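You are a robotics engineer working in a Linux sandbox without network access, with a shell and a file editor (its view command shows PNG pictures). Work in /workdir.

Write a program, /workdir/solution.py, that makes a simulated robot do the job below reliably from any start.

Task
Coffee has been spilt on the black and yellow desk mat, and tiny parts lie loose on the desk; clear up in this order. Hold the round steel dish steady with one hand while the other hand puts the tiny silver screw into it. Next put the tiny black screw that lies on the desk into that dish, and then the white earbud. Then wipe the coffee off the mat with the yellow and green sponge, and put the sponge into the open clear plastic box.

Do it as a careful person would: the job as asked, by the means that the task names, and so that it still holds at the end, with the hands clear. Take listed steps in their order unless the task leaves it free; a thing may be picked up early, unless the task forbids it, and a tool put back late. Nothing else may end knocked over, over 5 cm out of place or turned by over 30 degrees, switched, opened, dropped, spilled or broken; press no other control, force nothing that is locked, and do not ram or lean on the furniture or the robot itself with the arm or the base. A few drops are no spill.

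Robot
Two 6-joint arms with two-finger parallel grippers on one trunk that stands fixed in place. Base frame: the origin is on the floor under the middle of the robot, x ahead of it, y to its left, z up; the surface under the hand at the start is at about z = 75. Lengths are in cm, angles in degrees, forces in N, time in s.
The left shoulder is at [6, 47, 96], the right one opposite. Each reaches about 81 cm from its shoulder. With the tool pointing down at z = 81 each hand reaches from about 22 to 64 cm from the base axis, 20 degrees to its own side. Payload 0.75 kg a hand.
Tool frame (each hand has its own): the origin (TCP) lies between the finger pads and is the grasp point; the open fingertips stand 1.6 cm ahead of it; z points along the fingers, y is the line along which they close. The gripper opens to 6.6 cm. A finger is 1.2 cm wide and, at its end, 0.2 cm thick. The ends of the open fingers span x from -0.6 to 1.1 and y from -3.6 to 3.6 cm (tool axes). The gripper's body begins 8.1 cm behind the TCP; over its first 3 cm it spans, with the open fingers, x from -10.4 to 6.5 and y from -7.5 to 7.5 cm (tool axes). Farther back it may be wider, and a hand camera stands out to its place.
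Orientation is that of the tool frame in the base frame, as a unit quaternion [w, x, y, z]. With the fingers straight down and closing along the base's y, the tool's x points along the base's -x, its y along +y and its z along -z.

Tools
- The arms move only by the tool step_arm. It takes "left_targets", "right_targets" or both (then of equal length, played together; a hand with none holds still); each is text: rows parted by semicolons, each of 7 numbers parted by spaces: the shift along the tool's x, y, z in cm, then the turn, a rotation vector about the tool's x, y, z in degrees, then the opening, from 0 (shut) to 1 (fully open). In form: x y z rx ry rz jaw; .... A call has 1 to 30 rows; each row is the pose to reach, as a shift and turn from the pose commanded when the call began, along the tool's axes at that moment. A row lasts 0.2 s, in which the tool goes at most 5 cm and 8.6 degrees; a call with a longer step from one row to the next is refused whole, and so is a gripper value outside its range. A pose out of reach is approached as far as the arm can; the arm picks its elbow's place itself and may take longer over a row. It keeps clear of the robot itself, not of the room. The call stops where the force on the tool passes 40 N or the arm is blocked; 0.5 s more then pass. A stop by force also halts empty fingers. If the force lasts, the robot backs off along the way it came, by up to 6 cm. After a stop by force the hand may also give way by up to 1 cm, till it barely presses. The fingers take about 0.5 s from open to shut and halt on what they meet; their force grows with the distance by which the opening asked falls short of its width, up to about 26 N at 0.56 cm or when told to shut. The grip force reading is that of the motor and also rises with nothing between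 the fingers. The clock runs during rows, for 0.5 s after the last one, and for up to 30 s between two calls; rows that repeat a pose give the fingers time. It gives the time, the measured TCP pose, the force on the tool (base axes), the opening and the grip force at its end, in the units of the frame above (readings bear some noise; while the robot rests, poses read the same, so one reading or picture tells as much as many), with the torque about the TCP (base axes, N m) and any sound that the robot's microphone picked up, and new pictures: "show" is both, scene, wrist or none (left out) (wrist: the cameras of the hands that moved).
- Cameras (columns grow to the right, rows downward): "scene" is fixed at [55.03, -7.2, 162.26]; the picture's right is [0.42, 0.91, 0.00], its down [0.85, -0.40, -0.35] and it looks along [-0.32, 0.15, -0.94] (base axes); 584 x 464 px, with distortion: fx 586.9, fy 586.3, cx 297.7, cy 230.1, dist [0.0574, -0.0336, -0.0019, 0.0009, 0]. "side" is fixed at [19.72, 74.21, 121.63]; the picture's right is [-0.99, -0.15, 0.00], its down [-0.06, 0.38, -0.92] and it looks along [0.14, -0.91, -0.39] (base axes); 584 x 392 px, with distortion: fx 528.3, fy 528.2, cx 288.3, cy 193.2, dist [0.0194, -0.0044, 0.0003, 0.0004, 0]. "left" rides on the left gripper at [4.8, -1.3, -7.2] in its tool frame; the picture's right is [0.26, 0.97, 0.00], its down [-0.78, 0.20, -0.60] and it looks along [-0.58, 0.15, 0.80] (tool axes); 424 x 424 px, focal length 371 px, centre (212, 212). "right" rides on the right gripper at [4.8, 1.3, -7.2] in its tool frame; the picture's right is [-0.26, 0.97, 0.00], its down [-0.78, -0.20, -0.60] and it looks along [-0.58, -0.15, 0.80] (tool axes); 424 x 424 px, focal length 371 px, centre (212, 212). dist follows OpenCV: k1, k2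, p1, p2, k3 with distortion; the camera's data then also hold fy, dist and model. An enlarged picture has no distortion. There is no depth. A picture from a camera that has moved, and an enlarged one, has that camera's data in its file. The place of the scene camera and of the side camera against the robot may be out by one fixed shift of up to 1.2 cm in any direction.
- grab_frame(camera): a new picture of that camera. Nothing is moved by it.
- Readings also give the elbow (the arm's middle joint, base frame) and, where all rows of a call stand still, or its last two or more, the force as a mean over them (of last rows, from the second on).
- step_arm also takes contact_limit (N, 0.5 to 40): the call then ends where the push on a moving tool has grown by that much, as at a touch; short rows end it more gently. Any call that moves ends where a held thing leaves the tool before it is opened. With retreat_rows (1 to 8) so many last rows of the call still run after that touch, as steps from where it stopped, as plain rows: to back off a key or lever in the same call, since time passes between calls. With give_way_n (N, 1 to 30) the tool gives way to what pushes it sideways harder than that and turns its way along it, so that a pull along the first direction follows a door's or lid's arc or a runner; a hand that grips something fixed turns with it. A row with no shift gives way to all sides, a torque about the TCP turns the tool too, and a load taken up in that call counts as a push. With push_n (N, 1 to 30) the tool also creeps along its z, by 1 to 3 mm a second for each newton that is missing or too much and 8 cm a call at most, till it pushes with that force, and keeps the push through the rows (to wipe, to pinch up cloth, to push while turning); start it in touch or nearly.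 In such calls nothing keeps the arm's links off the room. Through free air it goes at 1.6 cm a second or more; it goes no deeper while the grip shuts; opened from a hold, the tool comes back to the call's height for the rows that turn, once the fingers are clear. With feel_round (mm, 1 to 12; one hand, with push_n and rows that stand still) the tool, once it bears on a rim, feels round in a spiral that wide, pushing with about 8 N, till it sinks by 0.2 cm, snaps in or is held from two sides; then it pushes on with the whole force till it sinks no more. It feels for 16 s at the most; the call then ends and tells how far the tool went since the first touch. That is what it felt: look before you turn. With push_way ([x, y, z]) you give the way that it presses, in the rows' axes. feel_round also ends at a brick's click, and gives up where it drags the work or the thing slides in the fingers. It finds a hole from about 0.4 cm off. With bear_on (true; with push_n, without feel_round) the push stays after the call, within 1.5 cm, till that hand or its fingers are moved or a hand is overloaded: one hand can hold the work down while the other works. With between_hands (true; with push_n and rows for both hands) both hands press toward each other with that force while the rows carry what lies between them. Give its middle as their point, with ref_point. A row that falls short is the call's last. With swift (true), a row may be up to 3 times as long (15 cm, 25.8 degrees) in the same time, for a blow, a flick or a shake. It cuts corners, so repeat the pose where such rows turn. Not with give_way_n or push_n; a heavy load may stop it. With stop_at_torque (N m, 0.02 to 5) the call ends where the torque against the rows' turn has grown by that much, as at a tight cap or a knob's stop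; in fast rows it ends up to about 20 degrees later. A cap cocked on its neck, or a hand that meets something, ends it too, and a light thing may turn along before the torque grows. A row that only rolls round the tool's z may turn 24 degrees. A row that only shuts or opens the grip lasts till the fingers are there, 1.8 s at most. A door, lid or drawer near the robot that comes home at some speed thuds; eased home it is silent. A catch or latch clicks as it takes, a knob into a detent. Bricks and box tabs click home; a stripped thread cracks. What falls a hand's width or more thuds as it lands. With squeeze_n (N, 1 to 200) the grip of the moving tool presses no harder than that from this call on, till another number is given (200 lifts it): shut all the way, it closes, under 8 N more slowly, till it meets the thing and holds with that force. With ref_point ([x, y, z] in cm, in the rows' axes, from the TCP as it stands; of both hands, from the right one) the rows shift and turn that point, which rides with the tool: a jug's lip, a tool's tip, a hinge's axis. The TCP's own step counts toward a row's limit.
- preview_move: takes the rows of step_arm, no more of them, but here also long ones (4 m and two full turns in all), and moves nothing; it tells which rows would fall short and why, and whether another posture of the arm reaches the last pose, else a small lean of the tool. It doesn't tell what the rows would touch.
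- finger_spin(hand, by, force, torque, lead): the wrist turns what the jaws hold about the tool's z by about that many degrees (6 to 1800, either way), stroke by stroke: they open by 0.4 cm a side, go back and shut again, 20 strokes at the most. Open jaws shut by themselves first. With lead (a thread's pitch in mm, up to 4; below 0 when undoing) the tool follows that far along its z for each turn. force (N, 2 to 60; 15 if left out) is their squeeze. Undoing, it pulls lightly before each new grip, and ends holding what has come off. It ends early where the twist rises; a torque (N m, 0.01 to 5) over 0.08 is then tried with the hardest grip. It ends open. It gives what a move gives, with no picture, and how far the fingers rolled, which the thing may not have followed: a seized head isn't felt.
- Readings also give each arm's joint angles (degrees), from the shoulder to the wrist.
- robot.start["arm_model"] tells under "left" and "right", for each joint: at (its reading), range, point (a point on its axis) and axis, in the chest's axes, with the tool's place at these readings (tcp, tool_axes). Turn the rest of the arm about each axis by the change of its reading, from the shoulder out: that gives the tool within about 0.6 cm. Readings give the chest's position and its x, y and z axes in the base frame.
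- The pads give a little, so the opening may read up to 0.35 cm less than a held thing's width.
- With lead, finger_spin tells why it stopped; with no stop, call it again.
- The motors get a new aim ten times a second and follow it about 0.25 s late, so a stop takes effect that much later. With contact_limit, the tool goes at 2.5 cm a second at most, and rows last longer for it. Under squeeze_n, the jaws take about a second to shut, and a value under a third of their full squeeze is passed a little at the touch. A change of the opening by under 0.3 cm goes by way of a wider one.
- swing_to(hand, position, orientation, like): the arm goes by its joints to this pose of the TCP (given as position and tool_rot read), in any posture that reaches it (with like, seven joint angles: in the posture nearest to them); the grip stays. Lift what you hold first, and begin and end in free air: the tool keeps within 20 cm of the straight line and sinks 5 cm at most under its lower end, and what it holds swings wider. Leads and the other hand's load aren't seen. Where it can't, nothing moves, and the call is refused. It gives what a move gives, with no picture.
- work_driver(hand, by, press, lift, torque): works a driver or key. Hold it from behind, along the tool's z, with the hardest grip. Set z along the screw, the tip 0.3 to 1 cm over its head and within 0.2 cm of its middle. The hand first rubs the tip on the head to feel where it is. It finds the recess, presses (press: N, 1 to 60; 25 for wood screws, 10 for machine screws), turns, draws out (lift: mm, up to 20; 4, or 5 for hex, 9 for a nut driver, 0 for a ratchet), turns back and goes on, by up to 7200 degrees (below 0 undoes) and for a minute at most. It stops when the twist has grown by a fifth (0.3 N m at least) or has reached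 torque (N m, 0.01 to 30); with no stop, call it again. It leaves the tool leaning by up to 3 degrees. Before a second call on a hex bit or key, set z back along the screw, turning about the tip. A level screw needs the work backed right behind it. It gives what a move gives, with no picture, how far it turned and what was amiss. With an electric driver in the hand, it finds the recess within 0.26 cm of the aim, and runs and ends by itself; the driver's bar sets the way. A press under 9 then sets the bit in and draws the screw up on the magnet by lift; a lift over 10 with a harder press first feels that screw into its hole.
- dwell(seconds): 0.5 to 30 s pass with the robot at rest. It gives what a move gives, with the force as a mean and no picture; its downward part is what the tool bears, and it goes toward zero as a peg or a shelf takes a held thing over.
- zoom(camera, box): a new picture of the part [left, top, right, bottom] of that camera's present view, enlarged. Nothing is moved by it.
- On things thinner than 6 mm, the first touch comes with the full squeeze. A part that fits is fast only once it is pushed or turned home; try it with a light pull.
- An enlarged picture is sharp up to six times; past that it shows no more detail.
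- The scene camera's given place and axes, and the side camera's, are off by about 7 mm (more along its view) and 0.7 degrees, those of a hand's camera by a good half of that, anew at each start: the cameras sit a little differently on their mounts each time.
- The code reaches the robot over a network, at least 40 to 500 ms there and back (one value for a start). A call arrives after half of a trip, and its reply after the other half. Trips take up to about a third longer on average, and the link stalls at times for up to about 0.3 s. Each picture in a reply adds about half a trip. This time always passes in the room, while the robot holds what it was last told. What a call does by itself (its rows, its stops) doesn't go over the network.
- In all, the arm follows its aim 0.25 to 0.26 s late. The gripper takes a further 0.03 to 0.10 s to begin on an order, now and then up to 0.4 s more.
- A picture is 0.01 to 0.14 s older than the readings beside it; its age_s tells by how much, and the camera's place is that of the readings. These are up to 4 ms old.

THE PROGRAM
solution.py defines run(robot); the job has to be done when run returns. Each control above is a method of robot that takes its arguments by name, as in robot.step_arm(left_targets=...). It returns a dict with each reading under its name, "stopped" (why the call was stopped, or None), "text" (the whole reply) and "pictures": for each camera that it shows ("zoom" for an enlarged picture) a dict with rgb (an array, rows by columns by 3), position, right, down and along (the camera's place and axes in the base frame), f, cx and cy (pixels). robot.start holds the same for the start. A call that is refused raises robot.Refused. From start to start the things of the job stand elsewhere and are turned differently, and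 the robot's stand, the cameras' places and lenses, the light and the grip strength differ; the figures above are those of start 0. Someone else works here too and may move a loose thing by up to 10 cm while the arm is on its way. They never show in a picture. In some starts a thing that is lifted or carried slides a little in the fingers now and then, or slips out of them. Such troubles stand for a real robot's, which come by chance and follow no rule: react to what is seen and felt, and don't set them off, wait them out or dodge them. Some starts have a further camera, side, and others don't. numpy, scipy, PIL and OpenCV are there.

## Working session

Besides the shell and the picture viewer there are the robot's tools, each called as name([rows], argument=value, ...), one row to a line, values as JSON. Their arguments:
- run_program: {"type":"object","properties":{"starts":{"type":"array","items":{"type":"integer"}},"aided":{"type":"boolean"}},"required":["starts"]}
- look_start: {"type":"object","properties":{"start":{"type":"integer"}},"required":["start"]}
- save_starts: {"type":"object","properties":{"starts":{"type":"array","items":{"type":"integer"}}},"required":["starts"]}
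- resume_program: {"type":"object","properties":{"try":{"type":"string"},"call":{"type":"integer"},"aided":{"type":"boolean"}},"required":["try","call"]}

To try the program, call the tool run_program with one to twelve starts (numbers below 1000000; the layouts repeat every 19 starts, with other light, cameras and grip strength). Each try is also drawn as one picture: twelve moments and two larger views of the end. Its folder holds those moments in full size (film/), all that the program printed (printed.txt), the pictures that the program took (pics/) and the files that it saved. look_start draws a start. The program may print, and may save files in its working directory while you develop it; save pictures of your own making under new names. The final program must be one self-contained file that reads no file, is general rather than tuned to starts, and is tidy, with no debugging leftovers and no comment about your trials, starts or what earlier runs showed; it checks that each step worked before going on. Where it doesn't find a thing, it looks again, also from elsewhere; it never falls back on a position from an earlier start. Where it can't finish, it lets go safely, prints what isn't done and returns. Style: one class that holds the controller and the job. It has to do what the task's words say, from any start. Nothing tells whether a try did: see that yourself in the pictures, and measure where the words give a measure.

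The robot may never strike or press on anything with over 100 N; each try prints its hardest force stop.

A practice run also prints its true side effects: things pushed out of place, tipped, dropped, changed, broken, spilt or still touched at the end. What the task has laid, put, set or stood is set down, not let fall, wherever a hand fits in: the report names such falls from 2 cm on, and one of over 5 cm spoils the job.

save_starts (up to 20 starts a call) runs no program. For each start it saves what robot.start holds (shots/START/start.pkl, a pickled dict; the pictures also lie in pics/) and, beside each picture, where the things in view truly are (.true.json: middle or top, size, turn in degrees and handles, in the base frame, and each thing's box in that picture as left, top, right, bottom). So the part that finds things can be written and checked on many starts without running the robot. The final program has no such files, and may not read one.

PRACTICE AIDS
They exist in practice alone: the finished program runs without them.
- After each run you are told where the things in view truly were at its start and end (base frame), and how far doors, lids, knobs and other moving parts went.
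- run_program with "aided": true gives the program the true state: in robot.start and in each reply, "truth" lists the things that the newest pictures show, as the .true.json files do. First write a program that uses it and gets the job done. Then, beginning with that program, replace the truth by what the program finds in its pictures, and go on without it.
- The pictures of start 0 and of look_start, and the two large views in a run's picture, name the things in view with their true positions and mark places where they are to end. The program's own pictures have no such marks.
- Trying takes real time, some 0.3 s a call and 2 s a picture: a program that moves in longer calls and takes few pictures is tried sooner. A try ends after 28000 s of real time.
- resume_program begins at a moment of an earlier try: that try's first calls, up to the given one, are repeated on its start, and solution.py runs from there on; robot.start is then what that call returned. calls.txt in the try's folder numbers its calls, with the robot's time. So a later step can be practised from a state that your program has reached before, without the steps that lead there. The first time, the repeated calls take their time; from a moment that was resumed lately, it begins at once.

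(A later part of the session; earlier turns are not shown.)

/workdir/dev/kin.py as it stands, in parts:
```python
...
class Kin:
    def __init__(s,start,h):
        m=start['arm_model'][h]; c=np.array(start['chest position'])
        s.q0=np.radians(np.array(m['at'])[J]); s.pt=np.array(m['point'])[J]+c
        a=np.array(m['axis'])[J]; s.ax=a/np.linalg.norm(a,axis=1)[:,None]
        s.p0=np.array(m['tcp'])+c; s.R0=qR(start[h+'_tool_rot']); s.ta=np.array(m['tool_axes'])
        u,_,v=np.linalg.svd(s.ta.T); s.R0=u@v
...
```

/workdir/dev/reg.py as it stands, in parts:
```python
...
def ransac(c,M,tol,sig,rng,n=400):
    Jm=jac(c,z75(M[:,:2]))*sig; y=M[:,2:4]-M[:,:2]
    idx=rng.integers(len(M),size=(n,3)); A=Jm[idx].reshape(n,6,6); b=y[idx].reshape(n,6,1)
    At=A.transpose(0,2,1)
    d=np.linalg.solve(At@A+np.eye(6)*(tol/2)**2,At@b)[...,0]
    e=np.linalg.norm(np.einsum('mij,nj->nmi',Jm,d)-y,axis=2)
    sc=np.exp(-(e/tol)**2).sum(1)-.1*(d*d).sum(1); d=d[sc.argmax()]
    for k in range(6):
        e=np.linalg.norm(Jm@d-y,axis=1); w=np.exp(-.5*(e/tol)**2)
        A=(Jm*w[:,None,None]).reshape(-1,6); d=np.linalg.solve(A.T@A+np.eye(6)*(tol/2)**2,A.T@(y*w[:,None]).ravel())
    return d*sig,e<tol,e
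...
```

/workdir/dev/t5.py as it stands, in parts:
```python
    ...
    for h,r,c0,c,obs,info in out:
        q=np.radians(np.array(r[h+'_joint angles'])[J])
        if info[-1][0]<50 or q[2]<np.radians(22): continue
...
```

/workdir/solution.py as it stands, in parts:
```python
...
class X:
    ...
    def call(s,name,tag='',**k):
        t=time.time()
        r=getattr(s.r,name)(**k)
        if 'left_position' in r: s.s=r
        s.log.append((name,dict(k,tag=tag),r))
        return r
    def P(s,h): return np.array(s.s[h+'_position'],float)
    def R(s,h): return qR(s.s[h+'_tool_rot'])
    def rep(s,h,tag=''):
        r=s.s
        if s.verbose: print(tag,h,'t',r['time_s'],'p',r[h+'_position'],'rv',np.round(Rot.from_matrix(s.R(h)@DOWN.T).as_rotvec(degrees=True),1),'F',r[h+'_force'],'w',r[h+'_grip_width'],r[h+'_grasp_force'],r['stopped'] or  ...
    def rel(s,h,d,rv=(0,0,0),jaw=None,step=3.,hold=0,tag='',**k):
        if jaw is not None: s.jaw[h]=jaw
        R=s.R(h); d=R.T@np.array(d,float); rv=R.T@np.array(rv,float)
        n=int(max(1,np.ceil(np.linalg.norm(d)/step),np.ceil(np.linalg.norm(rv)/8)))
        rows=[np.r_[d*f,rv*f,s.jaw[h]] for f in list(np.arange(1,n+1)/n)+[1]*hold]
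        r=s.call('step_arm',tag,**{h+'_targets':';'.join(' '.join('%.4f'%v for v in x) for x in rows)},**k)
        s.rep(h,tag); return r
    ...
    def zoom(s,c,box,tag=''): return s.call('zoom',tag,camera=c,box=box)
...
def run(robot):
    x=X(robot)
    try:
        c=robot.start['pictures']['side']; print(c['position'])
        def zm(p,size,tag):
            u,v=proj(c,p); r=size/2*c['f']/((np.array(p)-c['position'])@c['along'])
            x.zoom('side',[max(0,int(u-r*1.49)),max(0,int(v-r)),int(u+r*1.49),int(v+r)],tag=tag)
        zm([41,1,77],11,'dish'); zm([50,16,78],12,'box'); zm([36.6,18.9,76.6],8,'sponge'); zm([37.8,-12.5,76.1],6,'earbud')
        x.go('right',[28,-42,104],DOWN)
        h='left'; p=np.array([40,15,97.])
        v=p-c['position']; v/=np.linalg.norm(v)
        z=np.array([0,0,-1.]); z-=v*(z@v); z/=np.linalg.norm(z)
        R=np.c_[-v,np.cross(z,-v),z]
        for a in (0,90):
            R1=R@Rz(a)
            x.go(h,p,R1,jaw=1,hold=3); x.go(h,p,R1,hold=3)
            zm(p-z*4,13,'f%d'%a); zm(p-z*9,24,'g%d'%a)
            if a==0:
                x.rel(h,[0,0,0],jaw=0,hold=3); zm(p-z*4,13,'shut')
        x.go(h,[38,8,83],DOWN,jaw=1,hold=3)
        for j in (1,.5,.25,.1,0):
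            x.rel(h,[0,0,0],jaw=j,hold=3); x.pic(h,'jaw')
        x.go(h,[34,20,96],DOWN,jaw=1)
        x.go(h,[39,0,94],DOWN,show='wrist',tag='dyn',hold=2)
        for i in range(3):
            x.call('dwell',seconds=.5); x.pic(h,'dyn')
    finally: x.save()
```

```bash
mkdir -p /workdir/src; cd /workdir/src; cat > a_head.py <<'E'
"""Clear the desk: two screws and an earbud into the dish, wipe up the coffee, box the sponge.

The motor readings are off by several degrees, so the program first calibrates both arms and
the cameras against each other on the grain of the desk. All later poses are true ones.

A pose is [x, y, z, lean x, lean y, yaw]: the point between the ends of the fingers (cm), how
far the wrist leans toward the base's x and y, and the turn from the start's heading (degrees).
"""
from itertools import product
from types import SimpleNamespace

import cv2
import numpy as np
from scipy import ndimage
from scipy.optimize import least_squares
from scipy.spatial import cKDTree
from scipy.spatial.transform import Rotation

DESK = 75.0
MAT = DESK + 0.3
WORK_AREA = (27.0, 66.0, -46.0, 44.0)       # x from, x to, y from, y to

DOWN = np.diag([-1.0, 1.0, -1.0])
TIP = np.array([0.32, 0.0, 1.6])            # between the ends of the fingers, tool frame
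OPEN = 6.6
WRIST_BEHIND_TIP = 21.6
REACH = 58.3                                # shoulder to wrist, with the elbow still bent
JOINTS = [0, 1, 3, 4, 5, 6]
JOINT_LAG = np.radians([0.2, 0.9, 0.5, 0.15, 0.35, 0.15])
JOINT_SAG = np.radians([0.0, -0.4, -0.1, 0.0, -0.5, 0.0])
GRAIN_STEP = 0.1
E
cat > b_geometry.py <<'E'


# ---------------------------------------------------------------- geometry and kinematics

def turn(vector):
    return cv2.Rodrigues(np.asarray(vector, float))[0]


def turn_vector(matrix):
    return Rotation.from_matrix(matrix).as_rotvec()


def squared_up(matrix):
    u, _, v = np.linalg.svd(np.asarray(matrix, float))
    return u @ v


def heading(degrees):
    return np.stack([np.cos(np.radians(degrees)), np.sin(np.radians(degrees))], -1)


def bearing(vector):
    return np.degrees(np.arctan2(vector[1], vector[0]))


def length(vectors):
    return np.linalg.norm(vectors, axis=-1)


def at_level(xy, z):
    xy = np.asarray(xy, float)
    return np.concatenate([xy, np.broadcast_to(z, xy.shape[:-1])[..., None]], -1)


def axes_of(pose):
    """Tool axes (as columns) of one pose or of an array of poses."""
    angles = np.radians(np.asarray(pose, float)[..., 3:])
    lean = np.stack([-angles[..., 1], angles[..., 0], 0 * angles[..., 0]], -1)
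    return (Rotation.from_rotvec(lean) * Rotation.from_rotvec(angles * [0, 0, 1])).as_matrix() @ DOWN


def pose_from(tip, axes, yaw_near):
    up = -axes[:, 2]
    lean = up[:2] / np.sinc(np.arccos(np.clip(up[2], -1, 1)) / np.pi)
    yaw = bearing((turn([lean[1], -lean[0], 0]) @ axes @ DOWN)[:, 0])
    return np.r_[tip, np.degrees(lean), (yaw - yaw_near + 180) % 360 - 180 + yaw_near]


def shifted(pose, x=0.0, y=0.0, z=0.0):
    return pose + np.array([x, y, z, 0, 0, 0])


def at_height(pose, z):
    return shifted(pose, z=z - pose[2])


def backed_to(pose, z):
    """The pose moved along its fingers till the tip is at height z."""
    along = axes_of(pose)[:, 2]
    return shifted(pose, *(along * (z - pose[2]) / along[2]))


def forward(arm, angles):
    """TCP, tool axes and Jacobian at these joint angles."""
    rotation, shift = np.eye(3), np.zeros(3)
    axes, points = [], []
    for axis, point, change in zip(arm.axis, arm.point, angles - arm.at):
        axes.append(rotation @ axis)
        points.append(rotation @ point + shift)
        rotation = rotation @ turn(axis * change)
        shift = points[-1] - rotation @ point
    tcp = rotation @ arm.tcp + shift
    return tcp, rotation @ arm.tool_axes, np.hstack([np.cross(axes, tcp - points), axes]).T


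def inverse(arm, tcp, axes, angles):
    """Joint angles near the given ones that put the TCP there."""
    weight = np.array([1, 1, 1, 20, 20, 20])
    for _ in range(20):
        place, rotation, jacobian = forward(arm, angles)
        error = np.r_[tcp - place, turn_vector(axes @ rotation.T)] * weight
        if length(error) < 1e-3:
            break
        jacobian = jacobian * weight[:, None]
        step = np.linalg.solve(jacobian.T @ jacobian + 0.3 * np.eye(6), jacobian.T @ error)
        angles = angles + step * min(1.0, 0.3 / np.abs(step).max())
    return angles


def stretch(arm, pose):
    """Distance from the shoulder to the wrist."""
    return length(pose[..., :3] - WRIST_BEHIND_TIP * axes_of(pose)[..., 2] - arm.shoulder)


def within_reach(arm, pose):
    """The pose, leaning toward the shoulder as far as the reach calls for."""
    pose = np.array(pose, float)
    home = arm.shoulder[:2] - pose[:2]
    while stretch(arm, pose) > REACH and length(pose[3:5]) < 60:
        pose[3:5] += 0.25 * home / length(home)
    return pose


def finger_section(side, opening, back):
    """Corners (tool frame) of a finger's cross-section at this distance from its end."""
    outer = min(0.28 + 0.477 * back, 2.7)
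    rear = 0.8 + 0.19 * back + 0.6 * (back > 6)
    front = -0.16 - 0.373 * min(back, 7.5)
    return np.array([[x, side * (opening / 2 + y), TIP[2] - back]
                     for x in (rear, front) for y in (0.108 * back, outer)])
E
cat > c_views.py <<'E'


# ---------------------------------------------------------------- pictures

def make_view(picture):
    return SimpleNamespace(
        rgb=np.asarray(picture["rgb"]), place=np.array(picture["position"], float),
        axes=squared_up(np.transpose([picture["right"], picture["down"], picture["along"]])),
        focal=np.array([picture["f"], picture.get("fy") or picture["f"]], float),
        centre=np.array([picture["cx"], picture["cy"]]) - 0.5, dist=picture.get("dist"),
        clear=np.ones(np.shape(picture["rgb"])[:2], np.uint8))


def changed(record, **fields):
    return SimpleNamespace(**{**vars(record), **fields})


def project(view, points):
    local = (np.asarray(points, float) - view.place) @ view.axes
    flat = local[..., :2] / np.maximum(local[..., 2:], 0.05)
    if view.dist is not None:
        k1, k2, p1, p2, k3 = view.dist
        x, y = np.moveaxis(np.clip(flat, -0.9, 0.9), -1, 0)
        r = x * x + y * y
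        gain = 1 + k1 * r + k2 * r ** 2 + k3 * r ** 3
        flat = np.stack([x * gain + 2 * p1 * x * y + p2 * (r + 2 * x * x),
                         y * gain + p1 * (r + 2 * y * y) + 2 * p2 * x * y], -1)
    return flat * view.focal + view.centre


def sample(image, pixels):
    return ndimage.map_coordinates(image, [pixels[..., 1], pixels[..., 0]], order=1, mode="nearest")


def in_sight(view, points):
    pixels = project(view, points)
    return ndimage.map_coordinates(view.clear, [pixels[..., 1], pixels[..., 0]], order=0) > 0


def blur(image, sigma):
    return cv2.GaussianBlur(image.astype(np.float32), (0, 0), sigma)


def blur_within(image, mask, sigma):
    mask = mask.astype(np.float32)
    if image.ndim == 3:
        mask = np.dstack([mask] * 3)
    return blur(image * mask, sigma) / (blur(mask, sigma) + 1e-6)


def disc(radius):
    return cv2.getStructuringElement(cv2.MORPH_ELLIPSE, (2 * int(round(radius)) + 1,) * 2)


def grid_over(area, step):
    return np.stack(np.meshgrid(np.arange(area[0], area[1], step), np.arange(area[2], area[3], step),
                                indexing="ij"), -1)


def pixel_size(view, points):
    """Width of the bit of level surface that one pixel covers at these points."""
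    depth = np.maximum((points - view.place) @ view.axes[:, 2], 1.0)
    return depth / view.focal[0] * np.sqrt(depth / np.maximum(view.place[2] - points[..., 2], 1.0))


def plan_view(view, grid, z, coarsest=0.25):
    """The picture as seen from above on the level z, and where it shows that level."""
    points = at_level(grid, z)
    pixels = project(view, points).astype(np.float32)
    size = pixel_size(view, points)
    seen = (cv2.remap(view.clear, pixels, None, cv2.INTER_NEAREST) > 0) & (size < coarsest)
    image = view.rgb.astype(np.float32)
    if seen.any():
        sigma = 0.45 * (grid[1, 0, 0] - grid[0, 0, 0]) / np.median(size[seen])
        if sigma > 0.5:
            image = blur(image, sigma)
    return cv2.remap(image, pixels, None, cv2.INTER_LINEAR, borderMode=cv2.BORDER_REPLICATE), seen


# ---------------------------------------------------------------- calibration

def grain(view, grid):
    """Fine texture of the desk top, free of brightness and contrast."""
    image, seen = plan_view(view, grid, DESK, 0.2)
    shade = np.log(image.mean(2) + 15)
    fine = blur_within(shade, seen, 0.8) - blur_within(shade, seen, 2.5)
    return fine / np.sqrt(blur_within(fine * fine, seen, 3) + 2e-5) * seen, seen


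def match_grain(view, grid, reference, radius, half=15):
    """Pairs of places: where the view puts a patch of grain, and where the reference has it."""
    texture, seen = grain(view, grid)
    cover = cv2.blur(seen.astype(np.float32), (2 * half + 1,) * 2)
    span = int(radius / GRAIN_STEP)
    padded = np.pad(reference, span)
    pairs = []
    for i, j in product(*(range(half, n - half, half) for n in texture.shape)):
        if cover[i, j] < 0.85 or reference[i, j] == 0:
            continue
        fit = cv2.matchTemplate(padded[i - half:i + half + 1 + 2 * span, j - half:j + half + 1 + 2 * span],
                                texture[i - half:i + half + 1, j - half:j + half + 1], cv2.TM_CCORR_NORMED)
        _, best, _, (b, a) = cv2.minMaxLoc(fit)
        if best > 0.35 and 0 < a < 2 * span and 0 < b < 2 * span:
            before, after = fit[[a - 1, a], [b, b - 1]], fit[[a + 1, a], [b, b + 1]]
            peak = np.array([a, b]) - span + 0.5 * (before - after) / (before - 2 * best + after - 1e-9)
            pairs.append([grid[i, j], grid[i, j] + peak * GRAIN_STEP])
    return np.reshape(pairs, (-1, 2, 2))


def register(view, grid, reference):
    """Lay a hand view on the reference. Gives its matching rays (camera axes) and their places."""
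    spread = np.array([0.7, 0.7, 0.7, 0.05, 0.05, 0.05])
    random = np.random.default_rng(0)
    for radius, tolerance in ((5.0, 0.4), (2.0, 0.25), (0.8, 0.2)):
        pairs = match_grain(view, grid, reference, radius)
        if len(pairs) < 20:
            return None
        rays = at_level(pairs[:, 0], DESK) - view.place
        motion = np.stack([np.broadcast_to(unit, rays.shape) for unit in np.eye(3)]
                          + [np.cross(unit, rays) for unit in np.eye(3)], -1)
        motion = (motion[:, :2] - (rays[:, :2] / rays[:, 2:])[..., None] * motion[:, 2:]) * spread
        moved = pairs[:, 1] - pairs[:, 0]
        damping = np.eye(6) * (tolerance / 2) ** 2
        draws = random.integers(len(pairs), size=(800, 3))
        system = motion[draws].reshape(-1, 6, 6)
        guesses = np.linalg.solve(system.swapaxes(1, 2) @ system + damping,
                                  system.swapaxes(1, 2) @ moved[draws].reshape(-1, 6, 1))[..., 0]
        misses = length(np.einsum("mij,nj->nmi", motion, guesses) - moved)
        guess = guesses[np.argmax(np.exp(-(misses / tolerance) ** 2).sum(1) - 0.1 * (guesses ** 2).sum(1))]
        for _ in range(6):
            miss = length(motion @ guess - moved)
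            weight = np.exp(-0.5 * (miss / tolerance) ** 2)[:, None]
            system = (motion * weight[..., None]).reshape(-1, 6)
            guess = np.linalg.solve(system.T @ system + damping, system.T @ (moved * weight).ravel())
        good = miss < tolerance
        found = rays[good] @ view.axes, pairs[good, 1]
        guess = guess * spread
        view = changed(view, place=view.place + guess[:3], axes=turn(guess[3:]) @ view.axes)
    return found if good.sum() >= max(30, 0.5 * len(good)) else None


def fingertip_edges():
    """Points along the edges that outline the open fingertips in a hand camera."""
    edges = []
    for side in (-1, 1):
        end, back = finger_section(side, OPEN, 0.0), finger_section(side, OPEN, 2.0)
        for start, stop in ((back[1], end[1]), (end[0], end[2]), (end[2], back[2])):
            edges.append(np.linspace(start, stop, 12)[1:-1][::side])
    return np.array(edges)


def fit_fingertips(views, place, axes):
    """Place of a hand camera in the tool frame, from where the open fingertips show."""
    shade = np.log(np.sort([view.rgb.mean(2) for view in views], 0)[-2:].mean(0) + 10)
    camera = changed(views[0], place=place, axes=axes)
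    edges = fingertip_edges()
    pixels = project(camera, edges)
    along = pixels[:, -1] - pixels[:, 0]
    outward = (along[:, ::-1] * [-1, 1] / length(along)[:, None])[:, None]
    shift = np.zeros(3)
    for span, gap in ((1.5, 6.0), (0.3, 2.5), (0.08, 1.5)):
        shifts = shift + np.array(list(product(np.linspace(-span, span, 21), repeat=3)))
        pixels = project(camera, edges - shifts[:, None, None])
        soft = blur(shade, gap / 1.5)
        contrast = sample(soft, pixels + gap * outward) - sample(soft, pixels - gap * outward)
        shift = shifts[np.argmax(contrast.mean((1, 2)))]
    return place + shift
E
cat > ../dev/build.py <<'E'
import glob,sys
src=''.join(open(f).read() for f in sorted(glob.glob('/workdir/src/[a-y]_*.py')))
open('/workdir/dev/sol.py','w').write(src)
for t in sys.argv[1:]: src+=open('/workdir/dev/'+t).read()
open('/workdir/solution.py','w').write(src)
E
cat > m_job.py <<'E'


# ---------------------------------------------------------------- controller and job

class DeskJob:
    def __init__(self, robot):
        self.robot = robot
        self.reading = robot.start
        self.left, self.right = self.arms = [self.make_arm("left", 1), self.make_arm("right", -1)]
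        self.scene = make_view(robot.start["pictures"]["scene"])
        self.things = {}

    # -------- arm state

    def make_arm(self, name, side):
        model, chest = self.reading["arm_model"][name], np.array(self.reading["chest position"])
        axis, point = np.array(model["axis"])[JOINTS], np.array(model["point"])[JOINTS] + chest
        tcp, axes = self.read_tool(name)
        camera = make_view(self.reading["pictures"][name])
        at = np.radians(model["at"])[JOINTS]
        return SimpleNamespace(
            name=name, side=side, at=at, axis=axis / length(axis)[:, None], point=point, shoulder=point[1],
            tcp=model["tcp"] + chest, tool_axes=squared_up(np.transpose(model["tool_axes"])),
            camera_place=(camera.place - tcp) @ axes, camera_axes=axes.T @ camera.axes,
            offset=np.zeros(6), aim=at.copy(), lag=JOINT_LAG.copy(), opening=OPEN, easy_yaw=-45.0 * side,
            home=np.array([28.0, 48.0 * side, 101.0, 0.0, 0.0, -20.0 * side]))

    def read_tool(self, name):
        w, x, y, z = self.reading[name + "_tool_rot"]
        return np.array(self.reading[name + "_position"], float), Rotation.from_quat([x, y, z, w]).as_matrix()

    def motors(self, arm):
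        coarse = np.radians(self.reading[arm.name + "_joint angles"])[JOINTS]
        return inverse(arm, *self.read_tool(arm.name), coarse)

    def pose(self, arm):
        tcp, axes, _ = forward(arm, self.motors(arm) + arm.offset)
        return pose_from(tcp + axes @ TIP, axes, arm.easy_yaw)

    def width(self, arm):
        return self.reading[arm.name + "_grip_width"]

    def other(self, arm):
        return self.right if arm is self.left else self.left

    # -------- motion

    def play(self, arm, poses, openings, pressing=False, **options):
        """One call, a row for each pose. Every joint is led by the lag that its friction causes."""
        angles = self.motors(arm)
        lead = np.clip(arm.aim - angles, -arm.lag, arm.lag)
        origin, origin_axes, _ = forward(arm, (arm.aim if pressing else angles + lead) + JOINT_SAG)
        rows = []
        for pose, opening in zip(poses, openings):
            axes = axes_of(pose)
            goal = inverse(arm, pose[:3] - axes @ TIP, axes, angles + arm.offset) - arm.offset
            step = np.where(np.abs(goal - angles) > np.radians(0.03), goal - angles, 0.0)
            lead = np.clip(lead + np.clip(20 * step, -arm.lag, arm.lag) * (1 + (len(poses) < 3)), -arm.lag, arm.lag)
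            angles = goal
            tcp, axes, _ = forward(arm, angles + lead + JOINT_SAG)
            rows.append(np.r_[(tcp - origin) @ origin_axes, np.degrees(turn_vector(origin_axes.T @ axes)),
                              opening / OPEN])
        arm.aim, arm.opening = angles + lead, openings[-1]
        self.send(arm, rows, **options)
        if self.reading["stopped"]:
            arm.aim = self.motors(arm)
        elif not pressing and len(poses) < 3:
            led = np.abs(lead) > 0.99 * arm.lag
            shortfall = (angles - self.motors(arm)) * np.sign(lead) * led
            arm.lag = np.clip(arm.lag + 0.25 * shortfall, 0.5 * JOINT_LAG, 1.6 * JOINT_LAG)
        return not self.reading["stopped"]

    def send(self, arm, rows, **options):
        text = "; ".join(" ".join(f"{value:.4f}" for value in row) for row in rows)
        self.reading = self.robot.step_arm(**{arm.name + "_targets": text}, **options)

    def move(self, arm, *path, speed=2.2, opening=None, **options):
        """Follow straight lines through the poses, easing out; speed is in cm a row."""
        path = np.array([self.pose(arm), *path])
        legs = np.diff(path, axis=0)
        efforts = np.maximum(length(legs[:, :3]) / speed, length(legs[:, 3:]) / min(4.5, 4 * speed))
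        marks = np.r_[0, np.cumsum(efforts + 1e-6)]
        easing = np.array([0.7, 0.2, 0.0])
        times = np.r_[np.arange(marks[-1] - 1.5, 0.2, -1.0)[::-1], marks[-1] - easing[easing < marks[-1] / 2]]
        poses = [within_reach(arm, [np.interp(time, marks, column) for column in path.T]) for time in times]
        opening = arm.opening if opening is None else opening
        parts = np.array_split(poses, (len(poses) + 29) // 30)
        return all(self.play(arm, part, [opening] * len(part), **options) for part in parts)

    def settle(self, arm, pose, tolerance=0.08):
        """Creep onto a pose in free air."""
        pose = within_reach(arm, pose)
        for _ in range(6):
            error = self.pose(arm) - pose
            if length(error[:3]) < tolerance and length(error[3:]) < 8 * tolerance:
                return
            self.move(arm, pose, speed=1.5)

    def grip(self, arm, opening, **options):
        arm.opening = opening
        self.send(arm, [[0, 0, 0, 0, 0, 0, opening / OPEN]] * 2, **options)

    # -------- cameras

    def hand_view(self, arm, box=None):
        """A picture from the hand's camera at its true place, with the fingers masked."""
        if box is None:
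            picture = self.robot.grab_frame(camera=arm.name)["pictures"][arm.name]
        else:
            picture = self.robot.zoom(camera=arm.name, box=box)["pictures"]["zoom"]
        view = changed(make_view(picture), place=arm.camera_place, axes=arm.camera_axes)
        for side, backs in product((-1, 1), ((0, 5), (5, 7), (7, 9))):
            corners = np.vstack([finger_section(side, self.width(arm), back) for back in backs])
            cv2.fillConvexPoly(view.clear, cv2.convexHull(project(view, corners).astype(np.int32)), 0)
        motors = self.motors(arm)
        view = changed(view, clear=cv2.erode(view.clear, disc(view.focal[0] / 90)), camera=arm.name, motors=motors)
        return self.placed(arm, view)

    @staticmethod
    def placed(arm, view):
        tcp, axes, _ = forward(arm, view.motors + arm.offset)
        return changed(view, place=tcp + axes @ arm.camera_place, axes=axes @ arm.camera_axes)

    def scene_view(self, box):
        view = make_view(self.robot.zoom(camera="scene", box=[int(edge) for edge in box])["pictures"]["zoom"])
        return changed(view, place=self.scene.place, axes=self.scene.axes, camera="scene")

    def scene_tiles(self, area=WORK_AREA):
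        """Enlarged, overlapping parts of the scene picture that cover the area."""
        size = np.array(self.scene.rgb.shape[1::-1])
        tile = (size + 50) // 3
        pixels = project(self.scene, at_level(grid_over(area, 1.0), DESK)).reshape(-1, 2)
        corners = [np.array(share) * (size - tile) for share in product((0, 0.5, 1), repeat=2)]
        return [self.scene_view([*corner, *(corner + tile)]) for corner in corners
                if np.all((pixels > corner + 8) & (pixels < corner + tile - 8), 1).sum() > 40]

    # -------- calibration

    def tour(self, arm):
        """Pictures of the arm's half of the desk from many sides."""
        views = []
        for stop in ((33, 30, 99, 0, 0, -10), (46, 26, 96, 0, -12, -100), (44, 17, 88, 12, 12, -125),
                     (33, 13, 98, 8, 0, -25), (40, 4, 92, -8, 14, -75), (32, 2, 92, 0, 12, -5),
                     (38, 9, 85, -18, 18, -40), (35, 15, 93, 0, 8, 55)):
            self.move(arm, np.array(stop, float) * [1, arm.side, 1, 1, arm.side, arm.side], opening=OPEN)
            self.reading = self.robot.dwell(seconds=0.5)
            views.append(self.hand_view(arm))
        self.move(arm, arm.home)
        return views

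    def calibrate(self, tiles, tours):
        """Fit joint offsets and camera places so that all views agree on the desk top."""
        grid = grid_over(WORK_AREA, GRAIN_STEP)
        textures, seen = zip(*(grain(tile, grid) for tile in tiles))
        reference = (np.sum(textures, 0) / np.maximum(np.sum(seen, 0), 1)).astype(np.float32)
        bare = np.any([wood_in(*plan_view(tile, grid, DESK)) for tile in tiles], 0)
        bare = cv2.blur(bare.astype(np.float32), (31, 31))
        mounts = [fit_fingertips(views, arm.camera_place, arm.camera_axes) for arm, views in zip(self.arms, tours)]
        matches = [[], []]
        for found, views in zip(matches, tours):
            for view in views:
                match = register(view, grid, reference)
                if match is not None:
                    rays, places = match
                    on_wood = sample(bare, (places - grid[0, 0])[:, ::-1] / GRAIN_STEP) > 0.5
                    found.append((view, rays, at_level(places, DESK) - self.scene.place, np.where(on_wood, DESK, MAT)))
        if min(map(len, matches)) < 3:
            return False
        spread = np.r_[[1.0] * 3, [0.012] * 3, ([0.02] * 3 + [0.04] * 3 + [0.02] * 3 + [0.005] * 3) * 2]

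        def fitted(arm, mount, values):
            twist = turn(values[9:])
            return dict(offset=values[:6], camera_axes=twist @ arm.camera_axes,
                        camera_place=TIP + twist @ (mount - TIP) + values[6:9])

        def landing(place, rays, levels):
            return place[:2] + rays[:, :2] * ((levels - place[2]) / rays[:, 2])[:, None]

        def misfit(scaled):
            values, gaps = scaled * spread, []
            for arm, mount, found, part in zip(self.arms, mounts, matches, values[6:].reshape(2, 12)):
                arm = changed(arm, **fitted(arm, mount, part))
                for view, rays, scene_rays, levels in found:
                    view = self.placed(arm, view)
                    gaps.append(landing(view.place, rays @ view.axes.T, levels)
                                - landing(self.scene.place + values[:3], scene_rays @ turn(values[3:6]).T, levels))
            gaps = np.concatenate(gaps).ravel()
            return np.r_[gaps / 0.12 / (1 + (gaps / 0.08) ** 2) ** 0.3, scaled]

        values = least_squares(misfit, np.zeros(len(spread))).x * spread
        self.scene = changed(self.scene, place=self.scene.place + values[:3], axes=turn(values[3:6]) @ self.scene.axes)
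        for arm, mount, part in zip(self.arms, mounts, values[6:].reshape(2, 12)):
            vars(arm).update(fitted(arm, mount, part))
        return True
E
cat > d_find.py <<'E'


def wood_in(image, seen):
    logs = np.log(image + 4)
    red, blue = logs[..., 0] - logs[..., 1], logs[..., 1] - logs[..., 2]
    return seen & (image[..., 1] > 90) & (red > 0.02) & (red < 0.45) & (blue > 0.12) & (blue < 0.5)
E
cat > ../dev/tail_log.py <<'E'


import pickle, sys, traceback, zlib
class Logged:
    def __init__(s, r):
        s.r = r; s.start = r.start; s.Refused = r.Refused; s.log = [('start', {}, r.start)]
    def __getattr__(s, n):
        def f(**k):
            try: r = getattr(s.r, n)(**k)
            except s.Refused as e:
                s.log.append((n, k, {'refused': str(e)})); raise
            s.log.append((n, k, r)); return r
        return f
def run(robot):
    import builtins
    L = Logged(robot); out = open('out.txt', 'w'); old = builtins.print
    np.set_printoptions(precision=2, suppress=True, linewidth=170)
    def pr(*a, **k): old('[%d]' % (len(L.log) - 1), *a, file=out, flush=True)
    builtins.print = pr
    try: main(L)
    except Exception: pr(traceback.format_exc()); old('CRASH')
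    finally:
        builtins.print = old; pickle.dump(L.log, open('log.pkl', 'wb'))
E
cat > ../dev/tail_survey.py <<'E'
def main(robot):
    j=DeskJob(robot)
    for a in j.arms: j.move(a,a.home)
    tiles=j.scene_tiles(); tours=[j.tour(a) for a in j.arms]
    print(j.calibrate(tiles,tours))
    T=robot.start['truth']; sc=[t for t in T if t['name']=='case screw']
    for a in j.arms:
        print(np.degrees(a.offset),a.camera_place)
        for t in sc:
            p=within_reach(a,[*t['centre'][:2],82.5,0,0,a.easy_yaw])
            j.move(a,at_height(p,88),p,opening=2); print('err',j.pose(a)-p)
            j.settle(a,p); print('err',j.pose(a)-p,np.degrees(a.lag))
            j.hand_view(a)
        j.move(a,at_height(p,90),a.home)
E
cd ../dev; python3 build.py tail_log.py tail_survey.py; df -h /workdir | tail -1; du -sh ../runs
```

```text
/dev/vda        252G  1.9G   80G   3% /
323M	../runs
```

run_program(starts=[1], aided=true)

```text
start 1: the program ran to its end; ended at 168 s after 89 calls; force stops 0; side effects: sponge was laid on the spill, not wiped over it; picture: runs/006_start1/film.png
truly, at the start (base frame, cm): steel parts dish middle [45.0, -12.1, 77.1], turned -92.0 degrees; case screw middle [41.7, -1.5, 75.3], turned 115.0 degrees; parts dish top [45.0, -12.1, 76.4], turned -92.0 degrees; case screw middle [44.4, 8.4, 75.3], turned -78.0 degrees; earbud middle [38.0, -25.0, 76.1], turned -45.0 degrees; sponge middle [43.8, 15.7, 76.6]; screw tub top [55.0, 11.0, 75.4], turned -90.0 degrees; parts box middle [55.0, 11.0, 78.0], turned -90.0 degrees; video adapter cover middle [39.3, 42.9, 77.6], turned -37.0 degrees; soldering iron middle [67.2, -7.8, 78.8], turned -90.0 degrees; circuit board middle [65.6, -23.2, 76.0],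 turned -86.0 degrees; iron stand middle [67.2, -8.3, 77.3], turned -90.0 degrees; circuit board middle [65.6, -32.2, 76.0], turned -114.0 degrees; opened home computer middle [50.3, 51.0, 78.9], turned -37.0 degrees
truly, at the end (base frame, cm): steel parts dish middle [45.0, -12.1, 77.1], turned -92.0 degrees; case screw middle [41.7, -1.5, 75.3], turned 115.0 degrees; parts dish top [45.0, -12.1, 76.4], turned -92.0 degrees; case screw middle [44.4, 8.4, 75.3], turned -78.0 degrees; earbud middle [38.0, -25.0, 76.1], turned -45.0 degrees; sponge middle [43.8, 15.7, 76.6]; screw tub top [55.0, 11.0, 75.4], turned -90.0 degrees; video adapter cover middle [39.3, 42.9, 77.6], turned -37.0 degrees; opened home computer middle [50.3, 51.0, 78.9], turned -37.0 degrees; desk mat middle [54.9, 65.0, 75.1], turned -90.0 degrees; memory chip middle [62.9, -48.9, 75.3], turned -102.0 degrees
truly, parts that move: soldering station switch turns from 0 (shut) to 44 (open) degrees: -0 at the start, -0 to -0 on the way, -0 at the end; temperature dial turns from 0 (shut) to 270 (open) degrees: 0 at the start, 0 to 0 on the way, 0 at the end; right key slides from 0 (shut) to 4 (open) mm: -0 at the start, -0 to -0 on the way, -0 at the end; down key slides from 0 (shut) to 4 (open) mm: -0 at the start, -0 to -0 on the way, -0 at the end; left key slides from 0 (shut) to 4 (open) mm: -0 at the start, -0 to -0 on the way, -0 at the end
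```

```bash
cd /workdir; cat runs/006*/out.txt
```

```text
[59] True
[59] [-1.29  0.06 -0.11  3.42  0.83  0.08] [ 5.03 -1.39 -7.73]
[60] err [ 0.14 -0.09 -0.3  -0.28 -0.17 -0.41]
[66] err [-0.09  0.25 -0.35  0.08 -0.47 -0.11] [0.16 1.25 0.25 0.13 0.17 0.12]
[68] err [ 0.09  0.02  0.29 -0.02  0.11 -0.14]
[69] err [ 0.04  0.04 -0.06 -0.11 -0.12 -0.11] [0.16 1.24 0.25 0.09 0.17 0.13]
[71] [ 0.29  0.51 -0.34 -1.    0.35 -0.7 ] [ 4.44  0.87 -6.96]
[72] err [-0.14  0.12 -0.49 -0.08  0.32  0.17]
[78] err [-0.07  0.13  0.11  0.04 -0.25  0.17] [0.19 1.18 0.29 0.14 0.19 0.11]
[80] err [-0.05  0.08  0.3  -0.29 -0.19  0.07]
[86] err [ 0.04 -0.09  0.09  0.01 -0.03 -0.09] [0.15 1.22 0.25 0.07 0.26 0.08]
```

```bash
cd /workdir/dev; cat > replay.py <<'E'
import pickle,glob,numpy as np,cv2,sys
np.set_printoptions(precision=2,suppress=True,linewidth=190)
def load(run): return pickle.load(open(glob.glob(f'/workdir/runs/{run}/log.pkl')[0],'rb'))
class End(BaseException): pass
class Fake:
    class Refused(Exception): pass
    def __init__(s,L,stop=10**9): s.L=L; s.start=L[0][2]; s.i=0; s.stop=stop
    def __getattr__(s,n):
        def f(**k):
            s.i+=1
            if s.i>=min(len(s.L),s.stop+1) or s.L[s.i][0]!=n: raise End(s.i,n)
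            r=s.L[s.i][2]
            if 'refused' in r: raise s.Refused(r['refused'])
            return r
        return f
def module(run):
    import types
    m=types.ModuleType('m'); exec(open(glob.glob(f'/workdir/runs/{run}/solution.py')[0]).read(),m.__dict__); return m
def save(n,im): cv2.imwrite('/workdir/view/'+n+'.png',np.clip(im[...,::-1] if im.ndim==3 else im,0,255).astype(np.uint8))
def mosaic(ims,cols,n='a'):
    ims=[np.dstack([i]*3) if i.ndim==2 else i for i in ims]
    h=max(i.shape[0] for i in ims); w=max(i.shape[1] for i in ims); cols=min(cols,len(ims))
    M=np.zeros((h*((len(ims)+cols-1)//cols),w*cols,3))
    for k,i in enumerate(ims): M[k//cols*h:k//cols*h+i.shape[0],k%cols*w:k%cols*w+i.shape[1]]=i
    save(n,M)
E
cat > t9.py <<'E'
from replay import *
from sol import *
L=load(sys.argv[1]); j=DeskJob(Fake(L))
for a in j.arms:
    pc,Rc,_=forward(a,a.at+JOINT_SAG); Rc=DOWN; qp=qcp=a.at
    for i,(n,k,r) in enumerate(L):
        if n=='step_arm' and a.name+'_targets' in k:
            rows=k[a.name+'_targets'].split(';'); row=np.array(rows[-1].split(),float)
            pc=pc+Rc@row[:3]; Rc=Rc@turn(np.radians(row[3:6]))
        elif not(n=='dwell'): continue
        j.reading=r; q=j.motors(a); qc=inverse(a,pc,Rc,q)
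        if i>58 or (20<i<27 and a.side>0): print(i,n[:4],len(rows),'dc',np.degrees(qc-qcp),'dq',np.degrees(q-qp),'lead',np.degrees(qc-q))
        qp,qcp=q,qc
E
python3 t9.py '006*'
```

```text
22 step 14 dc [  2.36  11.06  -2.87  -3.1  -28.54 -48.15] dq [  2.31   9.18  -2.7   -2.75 -28.18 -47.59] lead [ 0.18  0.34 -0.9  -0.3  -0.32 -0.23]
23 dwel 14 dc [-0.  0. -0.  0.  0. -0.] dq [ 0.01  0.06 -0.11 -0.01  0.06  0.02] lead [ 0.17  0.28 -0.79 -0.3  -0.37 -0.25]
25 step 17 dc [ 6.23 -3.65  3.51  4.29  5.93 75.1 ] dq [ 6.26 -1.56  2.81  3.97  5.5  74.67] lead [ 0.14 -1.81 -0.1   0.02  0.06  0.19]
26 dwel 17 dc [ 0.  0. -0. -0.  0.  0.] dq [ 0.02 -0.04  0.07 -0.01 -0.04  0.13] lead [ 0.12 -1.76 -0.17  0.03  0.09  0.06]
60 step 28 dc [ 57.88  83.95 -80.8   -4.05  -9.23  31.27] dq [ 58.38  83.47 -80.07  -4.26  -9.31  31.74] lead [ 0.16  0.13 -0.69 -0.17 -0.33  0.17]
61 step 1 dc [-0.39 -1.81  1.02  0.35 -0.07  0.31] dq [-0.15 -0.02  0.18  0.32 -0.08  0.2 ] lead [-0.08 -1.66  0.15 -0.15 -0.32  0.28]
62 step 1 dc [ 0.38 -0.68  0.6   0.03  0.02  0.08] dq [ 0.08 -0.29  1.54 -0.03 -0.58  0.39] lead [ 0.23 -2.05 -0.79 -0.08  0.27 -0.04]
63 step 2 dc [ 0.01 -0.36 -1.13  0.06  0.7  -0.32] dq [ 0.04 -0.21 -0.91  0.06  0.95 -0.18] lead [ 0.2  -2.2  -1.01 -0.08  0.02 -0.18]
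64 step 1 dc [-0.35 -0.18 -0.03  0.01 -0.6  -0.14] dq [-0.01 -0.18 -0.43 -0.14 -0.51 -0.13] lead [-0.15 -2.21 -0.61  0.08 -0.06 -0.18]
65 step 1 dc [-0.02 -0.02  0.77  0.15  0.46  0.  ] dq [-0.1  -0.07  0.12  0.25  0.33 -0.01] lead [-0.07 -2.16  0.04 -0.03  0.07 -0.18]
66 step 1 dc [ 0.33  2.35  0.42 -0.4  -0.46  0.01] dq [ 0.08 -0.12  1.27 -0.33 -0.56 -0.06] lead [ 0.18  0.31 -0.82 -0.11  0.17 -0.11]
68 step 10 dc [-8.77 -9.47 17.81  0.12 -1.88 -8.45] dq [-8.56 -9.53 16.91  0.27 -1.14 -8.64] lead [-0.03  0.37  0.08 -0.26 -0.57  0.08]
69 step 1 dc [ 0.32  0.15  0.29 -0.07 -0.35  0.26] dq [ 0.12  0.19  0.32 -0.23 -0.41  0.21] lead [ 0.17  0.33  0.05 -0.1  -0.5   0.14]
71 step 25 dc [-48.06 -74.46  62.11   0.59  10.23 -23.02] dq [-48.79 -73.35  61.84   1.1    9.7  -23.9 ] lead [ 0.89 -0.78  0.32 -0.61  0.03  1.02]
59 step 19 dc [ -47.21  -38.3    25.55   -6.14   18.33 -120.29] dq [ -47.98  -38.84   25.41   -5.58   18.47 -121.07] lead [ 0.71 -0.94 -0.71 -0.52 -0.06  0.9 ]
72 step 27 dc [ 54.62  83.5  -79.68   0.34  -2.72  30.34] dq [ 55.34  82.41 -79.99  -0.02  -2.47  31.3 ] lead [-0.01  0.15 -0.39 -0.17 -0.3  -0.06]
73 step 1 dc [-0.39 -1.8   0.49  0.26  0.7  -0.14] dq [-0.25  0.01  0.5  -0.01  0.16 -0.25] lead [-0.15 -1.66 -0.4   0.11  0.23  0.05]
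74 step 2 dc [-0.03 -0.57 -0.94  0.28  0.05  0.27] dq [-0.02 -0.   -1.05  0.24  0.78  0.22] lead [-0.16 -2.22 -0.3   0.14 -0.5   0.11]
75 step 1 dc [-0.01 -0.59  0.73  0.03 -0.75 -0.22] dq [-0.02 -0.74  1.29  0.11 -1.53 -0.05] lead [-0.16 -2.08 -0.85  0.07  0.28 -0.06]
76 step 1 dc [ 0.    2.3  -0.49 -0.44  0.75 -0.07] dq [-0.01  0.11 -0.34 -0.18  0.85  0.03] lead [-0.15  0.12 -1.   -0.19  0.17 -0.16]
77 step 1 dc [ 0.01  0.04 -0.23  0.39 -0.35 -0.09] dq [-0.05  0.05 -0.38  0.09  0.02 -0.05] lead [-0.1   0.11 -0.85  0.12 -0.2  -0.19]
78 step 1 dc [ 0.41 -0.02  0.6   0.01 -0.1  -0.04] dq [ 0.13 -0.08  0.07  0.2  -0.11 -0.16] lead [ 0.19  0.17 -0.32 -0.07 -0.19 -0.07]
80 step 10 dc [  3.36   2.12  -0.27  -0.31 -27.48   3.61] dq [  3.43   1.74   0.26  -0.37 -27.65   3.63] lead [ 0.11  0.54 -0.85 -0.02 -0.02 -0.09]
81 step 1 dc [-0.38  0.41 -0.32  0.28  0.38 -0.22] dq [-0.2   0.41 -0.22  0.32  0.26 -0.43] lead [-0.08  0.54 -0.95 -0.05  0.11  0.11]
82 step 1 dc [ 0.37  0.   -0.1  -0.26 -0.37  0.27] dq [ 0.09  0.42 -0.08 -0.03 -0.51  0.21] lead [ 0.19  0.13 -0.98 -0.28  0.24  0.18]
83 step 1 dc [-0.02 -2.21 -0.1  -0.07  0.51  0.07] dq [ 0.    0.01 -0.54 -0.17  1.2   0.06] lead [ 0.17 -2.1  -0.54 -0.18 -0.44  0.19]
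84 step 1 dc [-0.03 -0.43  0.57  0.24 -0.72  0.01] dq [ 0.07 -0.22  0.5   0.2  -1.01  0.16] lead [ 0.07 -2.32 -0.48 -0.14 -0.16  0.05]
85 step 1 dc [-0.29 -0.22  0.02 -0.19  0.35 -0.17] dq [-0.08  0.01 -0.11 -0.14  0.05 -0.06] lead [-0.14 -2.54 -0.35 -0.18  0.14 -0.06]
86 step 1 dc [-0.02 -0.22  0.12  0.16  0.24 -0.08] dq [-0.12 -0.5   0.5   0.13  0.12 -0.13] lead [-0.05 -2.26 -0.73 -0.15  0.26 -0.01]
88 step 16 dc [-13.54 -52.23  60.82   3.96   4.12  -3.46] dq [-13.67 -53.04  60.05   4.01   4.44  -3.77] lead [ 0.08 -1.45  0.04 -0.2  -0.06  0.29]
89 step 16 dc [-44.68 -31.15  19.2   -3.65  25.36 -29.61] dq [-45.7  -31.73  19.97  -2.95  25.15 -30.6 ] lead [ 1.1  -0.87 -0.73 -0.9   0.15  1.27]
```

```bash
cd /workdir/src; python3 - <<'E'
s=open('m_job.py').read()
a=s.index('    def play(');b=s.index('    def grip(')
s=s[:a]+'''    def play(self, arm, poses, openings, pressing=False, **options):
        """One call, a row for each pose. Every joint is led by the lag that its friction causes."""
        angles = first_angles = self.motors(arm)
        lead = first_lead = np.clip(arm.aim - angles, -arm.lag, arm.lag)
        origin, origin_axes, _ = forward(arm, (arm.aim if pressing else angles + lead) + JOINT_SAG)
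        rows = []
        for pose, opening in zip(poses, openings):
            axes = axes_of(pose)
            goal = inverse(arm, pose[:3] - axes @ TIP, axes, angles + arm.offset) - arm.offset
            lead = np.clip(lead + np.clip(12 * (goal - angles), -0.6 * arm.lag, 0.6 * arm.lag), -arm.lag, arm.lag)
            angles = goal
            tcp, axes, _ = forward(arm, angles + lead + JOINT_SAG)
            rows.append(np.r_[(tcp - origin) @ origin_axes, np.degrees(turn_vector(origin_axes.T @ axes)),
                              opening / OPEN])
        arm.aim, arm.opening = angles + lead, openings[-1]
        self.send(arm, rows, **options)
        if self.reading["stopped"]:
            arm.aim = self.motors(arm)
        elif np.abs(angles - first_angles).max() < 0.5 and poses[-1][2] > DESK + 4:
            reversal = np.trunc((lead - first_lead) / (1.5 * arm.lag))
            shortfall = (angles - self.motors(arm)) * reversal
            arm.lag = np.clip(arm.lag + 0.2 * shortfall, 0.5 * JOINT_LAG, 1.6 * JOINT_LAG)
        return not self.reading["stopped"]

    def send(self, arm, rows, **options):
        text = "; ".join(" ".join(f"{value:.4f}" for value in row) for row in rows)
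        self.reading = self.robot.step_arm(**{arm.name + "_targets": text}, **options)

    def move(self, arm, *path, speed=2.2, opening=None, **options):
        """Follow straight lines through the poses, easing in and out; speed is in cm a row."""
        path = np.array([self.pose(arm), *path])
        legs = np.diff(path, axis=0)
        efforts = np.maximum(length(legs[:, :3]) / speed, length(legs[:, 3:]) / min(5.0, 4 * speed))
        marks = np.r_[0, np.cumsum(efforts + 1e-6)]
        pace = np.cumsum(np.r_[0.1, 0.3, 0.6, np.ones(max(0, int(marks[-1]) - 1)), 0.6, 0.3, 0.1])
        poses = [within_reach(arm, [np.interp(time, marks, column) for column in path.T])
                 for time in pace / pace[-1] * marks[-1]]
        opening = arm.opening if opening is None else opening
        parts = np.array_split(poses, (len(poses) + 29) // 30)
        return all(self.play(arm, part, [opening] * len(part), **options) for part in parts)

'''+s[b:]
open('m_job.py','w').write(s)
E
sed -i 's/^JOINT_LAG.*/JOINT_LAG = np.radians([0.16, 1.0, 0.4, 0.12, 0.22, 0.14])/' a_head.py
cat > ../dev/tail_survey.py <<'E'
def main(robot):
    j=DeskJob(robot)
    for a in j.arms: j.move(a,a.home)
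    tiles=j.scene_tiles(); tours=[j.tour(a) for a in j.arms]
    print(j.calibrate(tiles,tours))
    T=robot.start['truth']
    for a in j.arms:
        for t in T:
            if t['name'] not in (('case screw','sponge','parts box') if a.side>0 else ('earbud','steel parts dish')): continue
            p=within_reach(a,[*t['centre'][:2],81.8+(t['name']=='parts box'),0,0,a.easy_yaw])
            j.move(a,at_height(p,90),opening=2 if t['name']=='case screw' else OPEN)
            for dz in (4,1.3,0):
                j.move(a,shifted(p,z=dz),speed=1); print('err',dz,j.pose(a)-within_reach(a,shifted(p,z=dz)),np.degrees(a.lag))
            j.hand_view(a)
            j.move(a,at_height(p,90))
        robot.grab_frame(camera='scene')
        j.move(a,a.home)
E
cd ../dev; python3 build.py tail_log.py tail_survey.py
```

```text
(no output)
```

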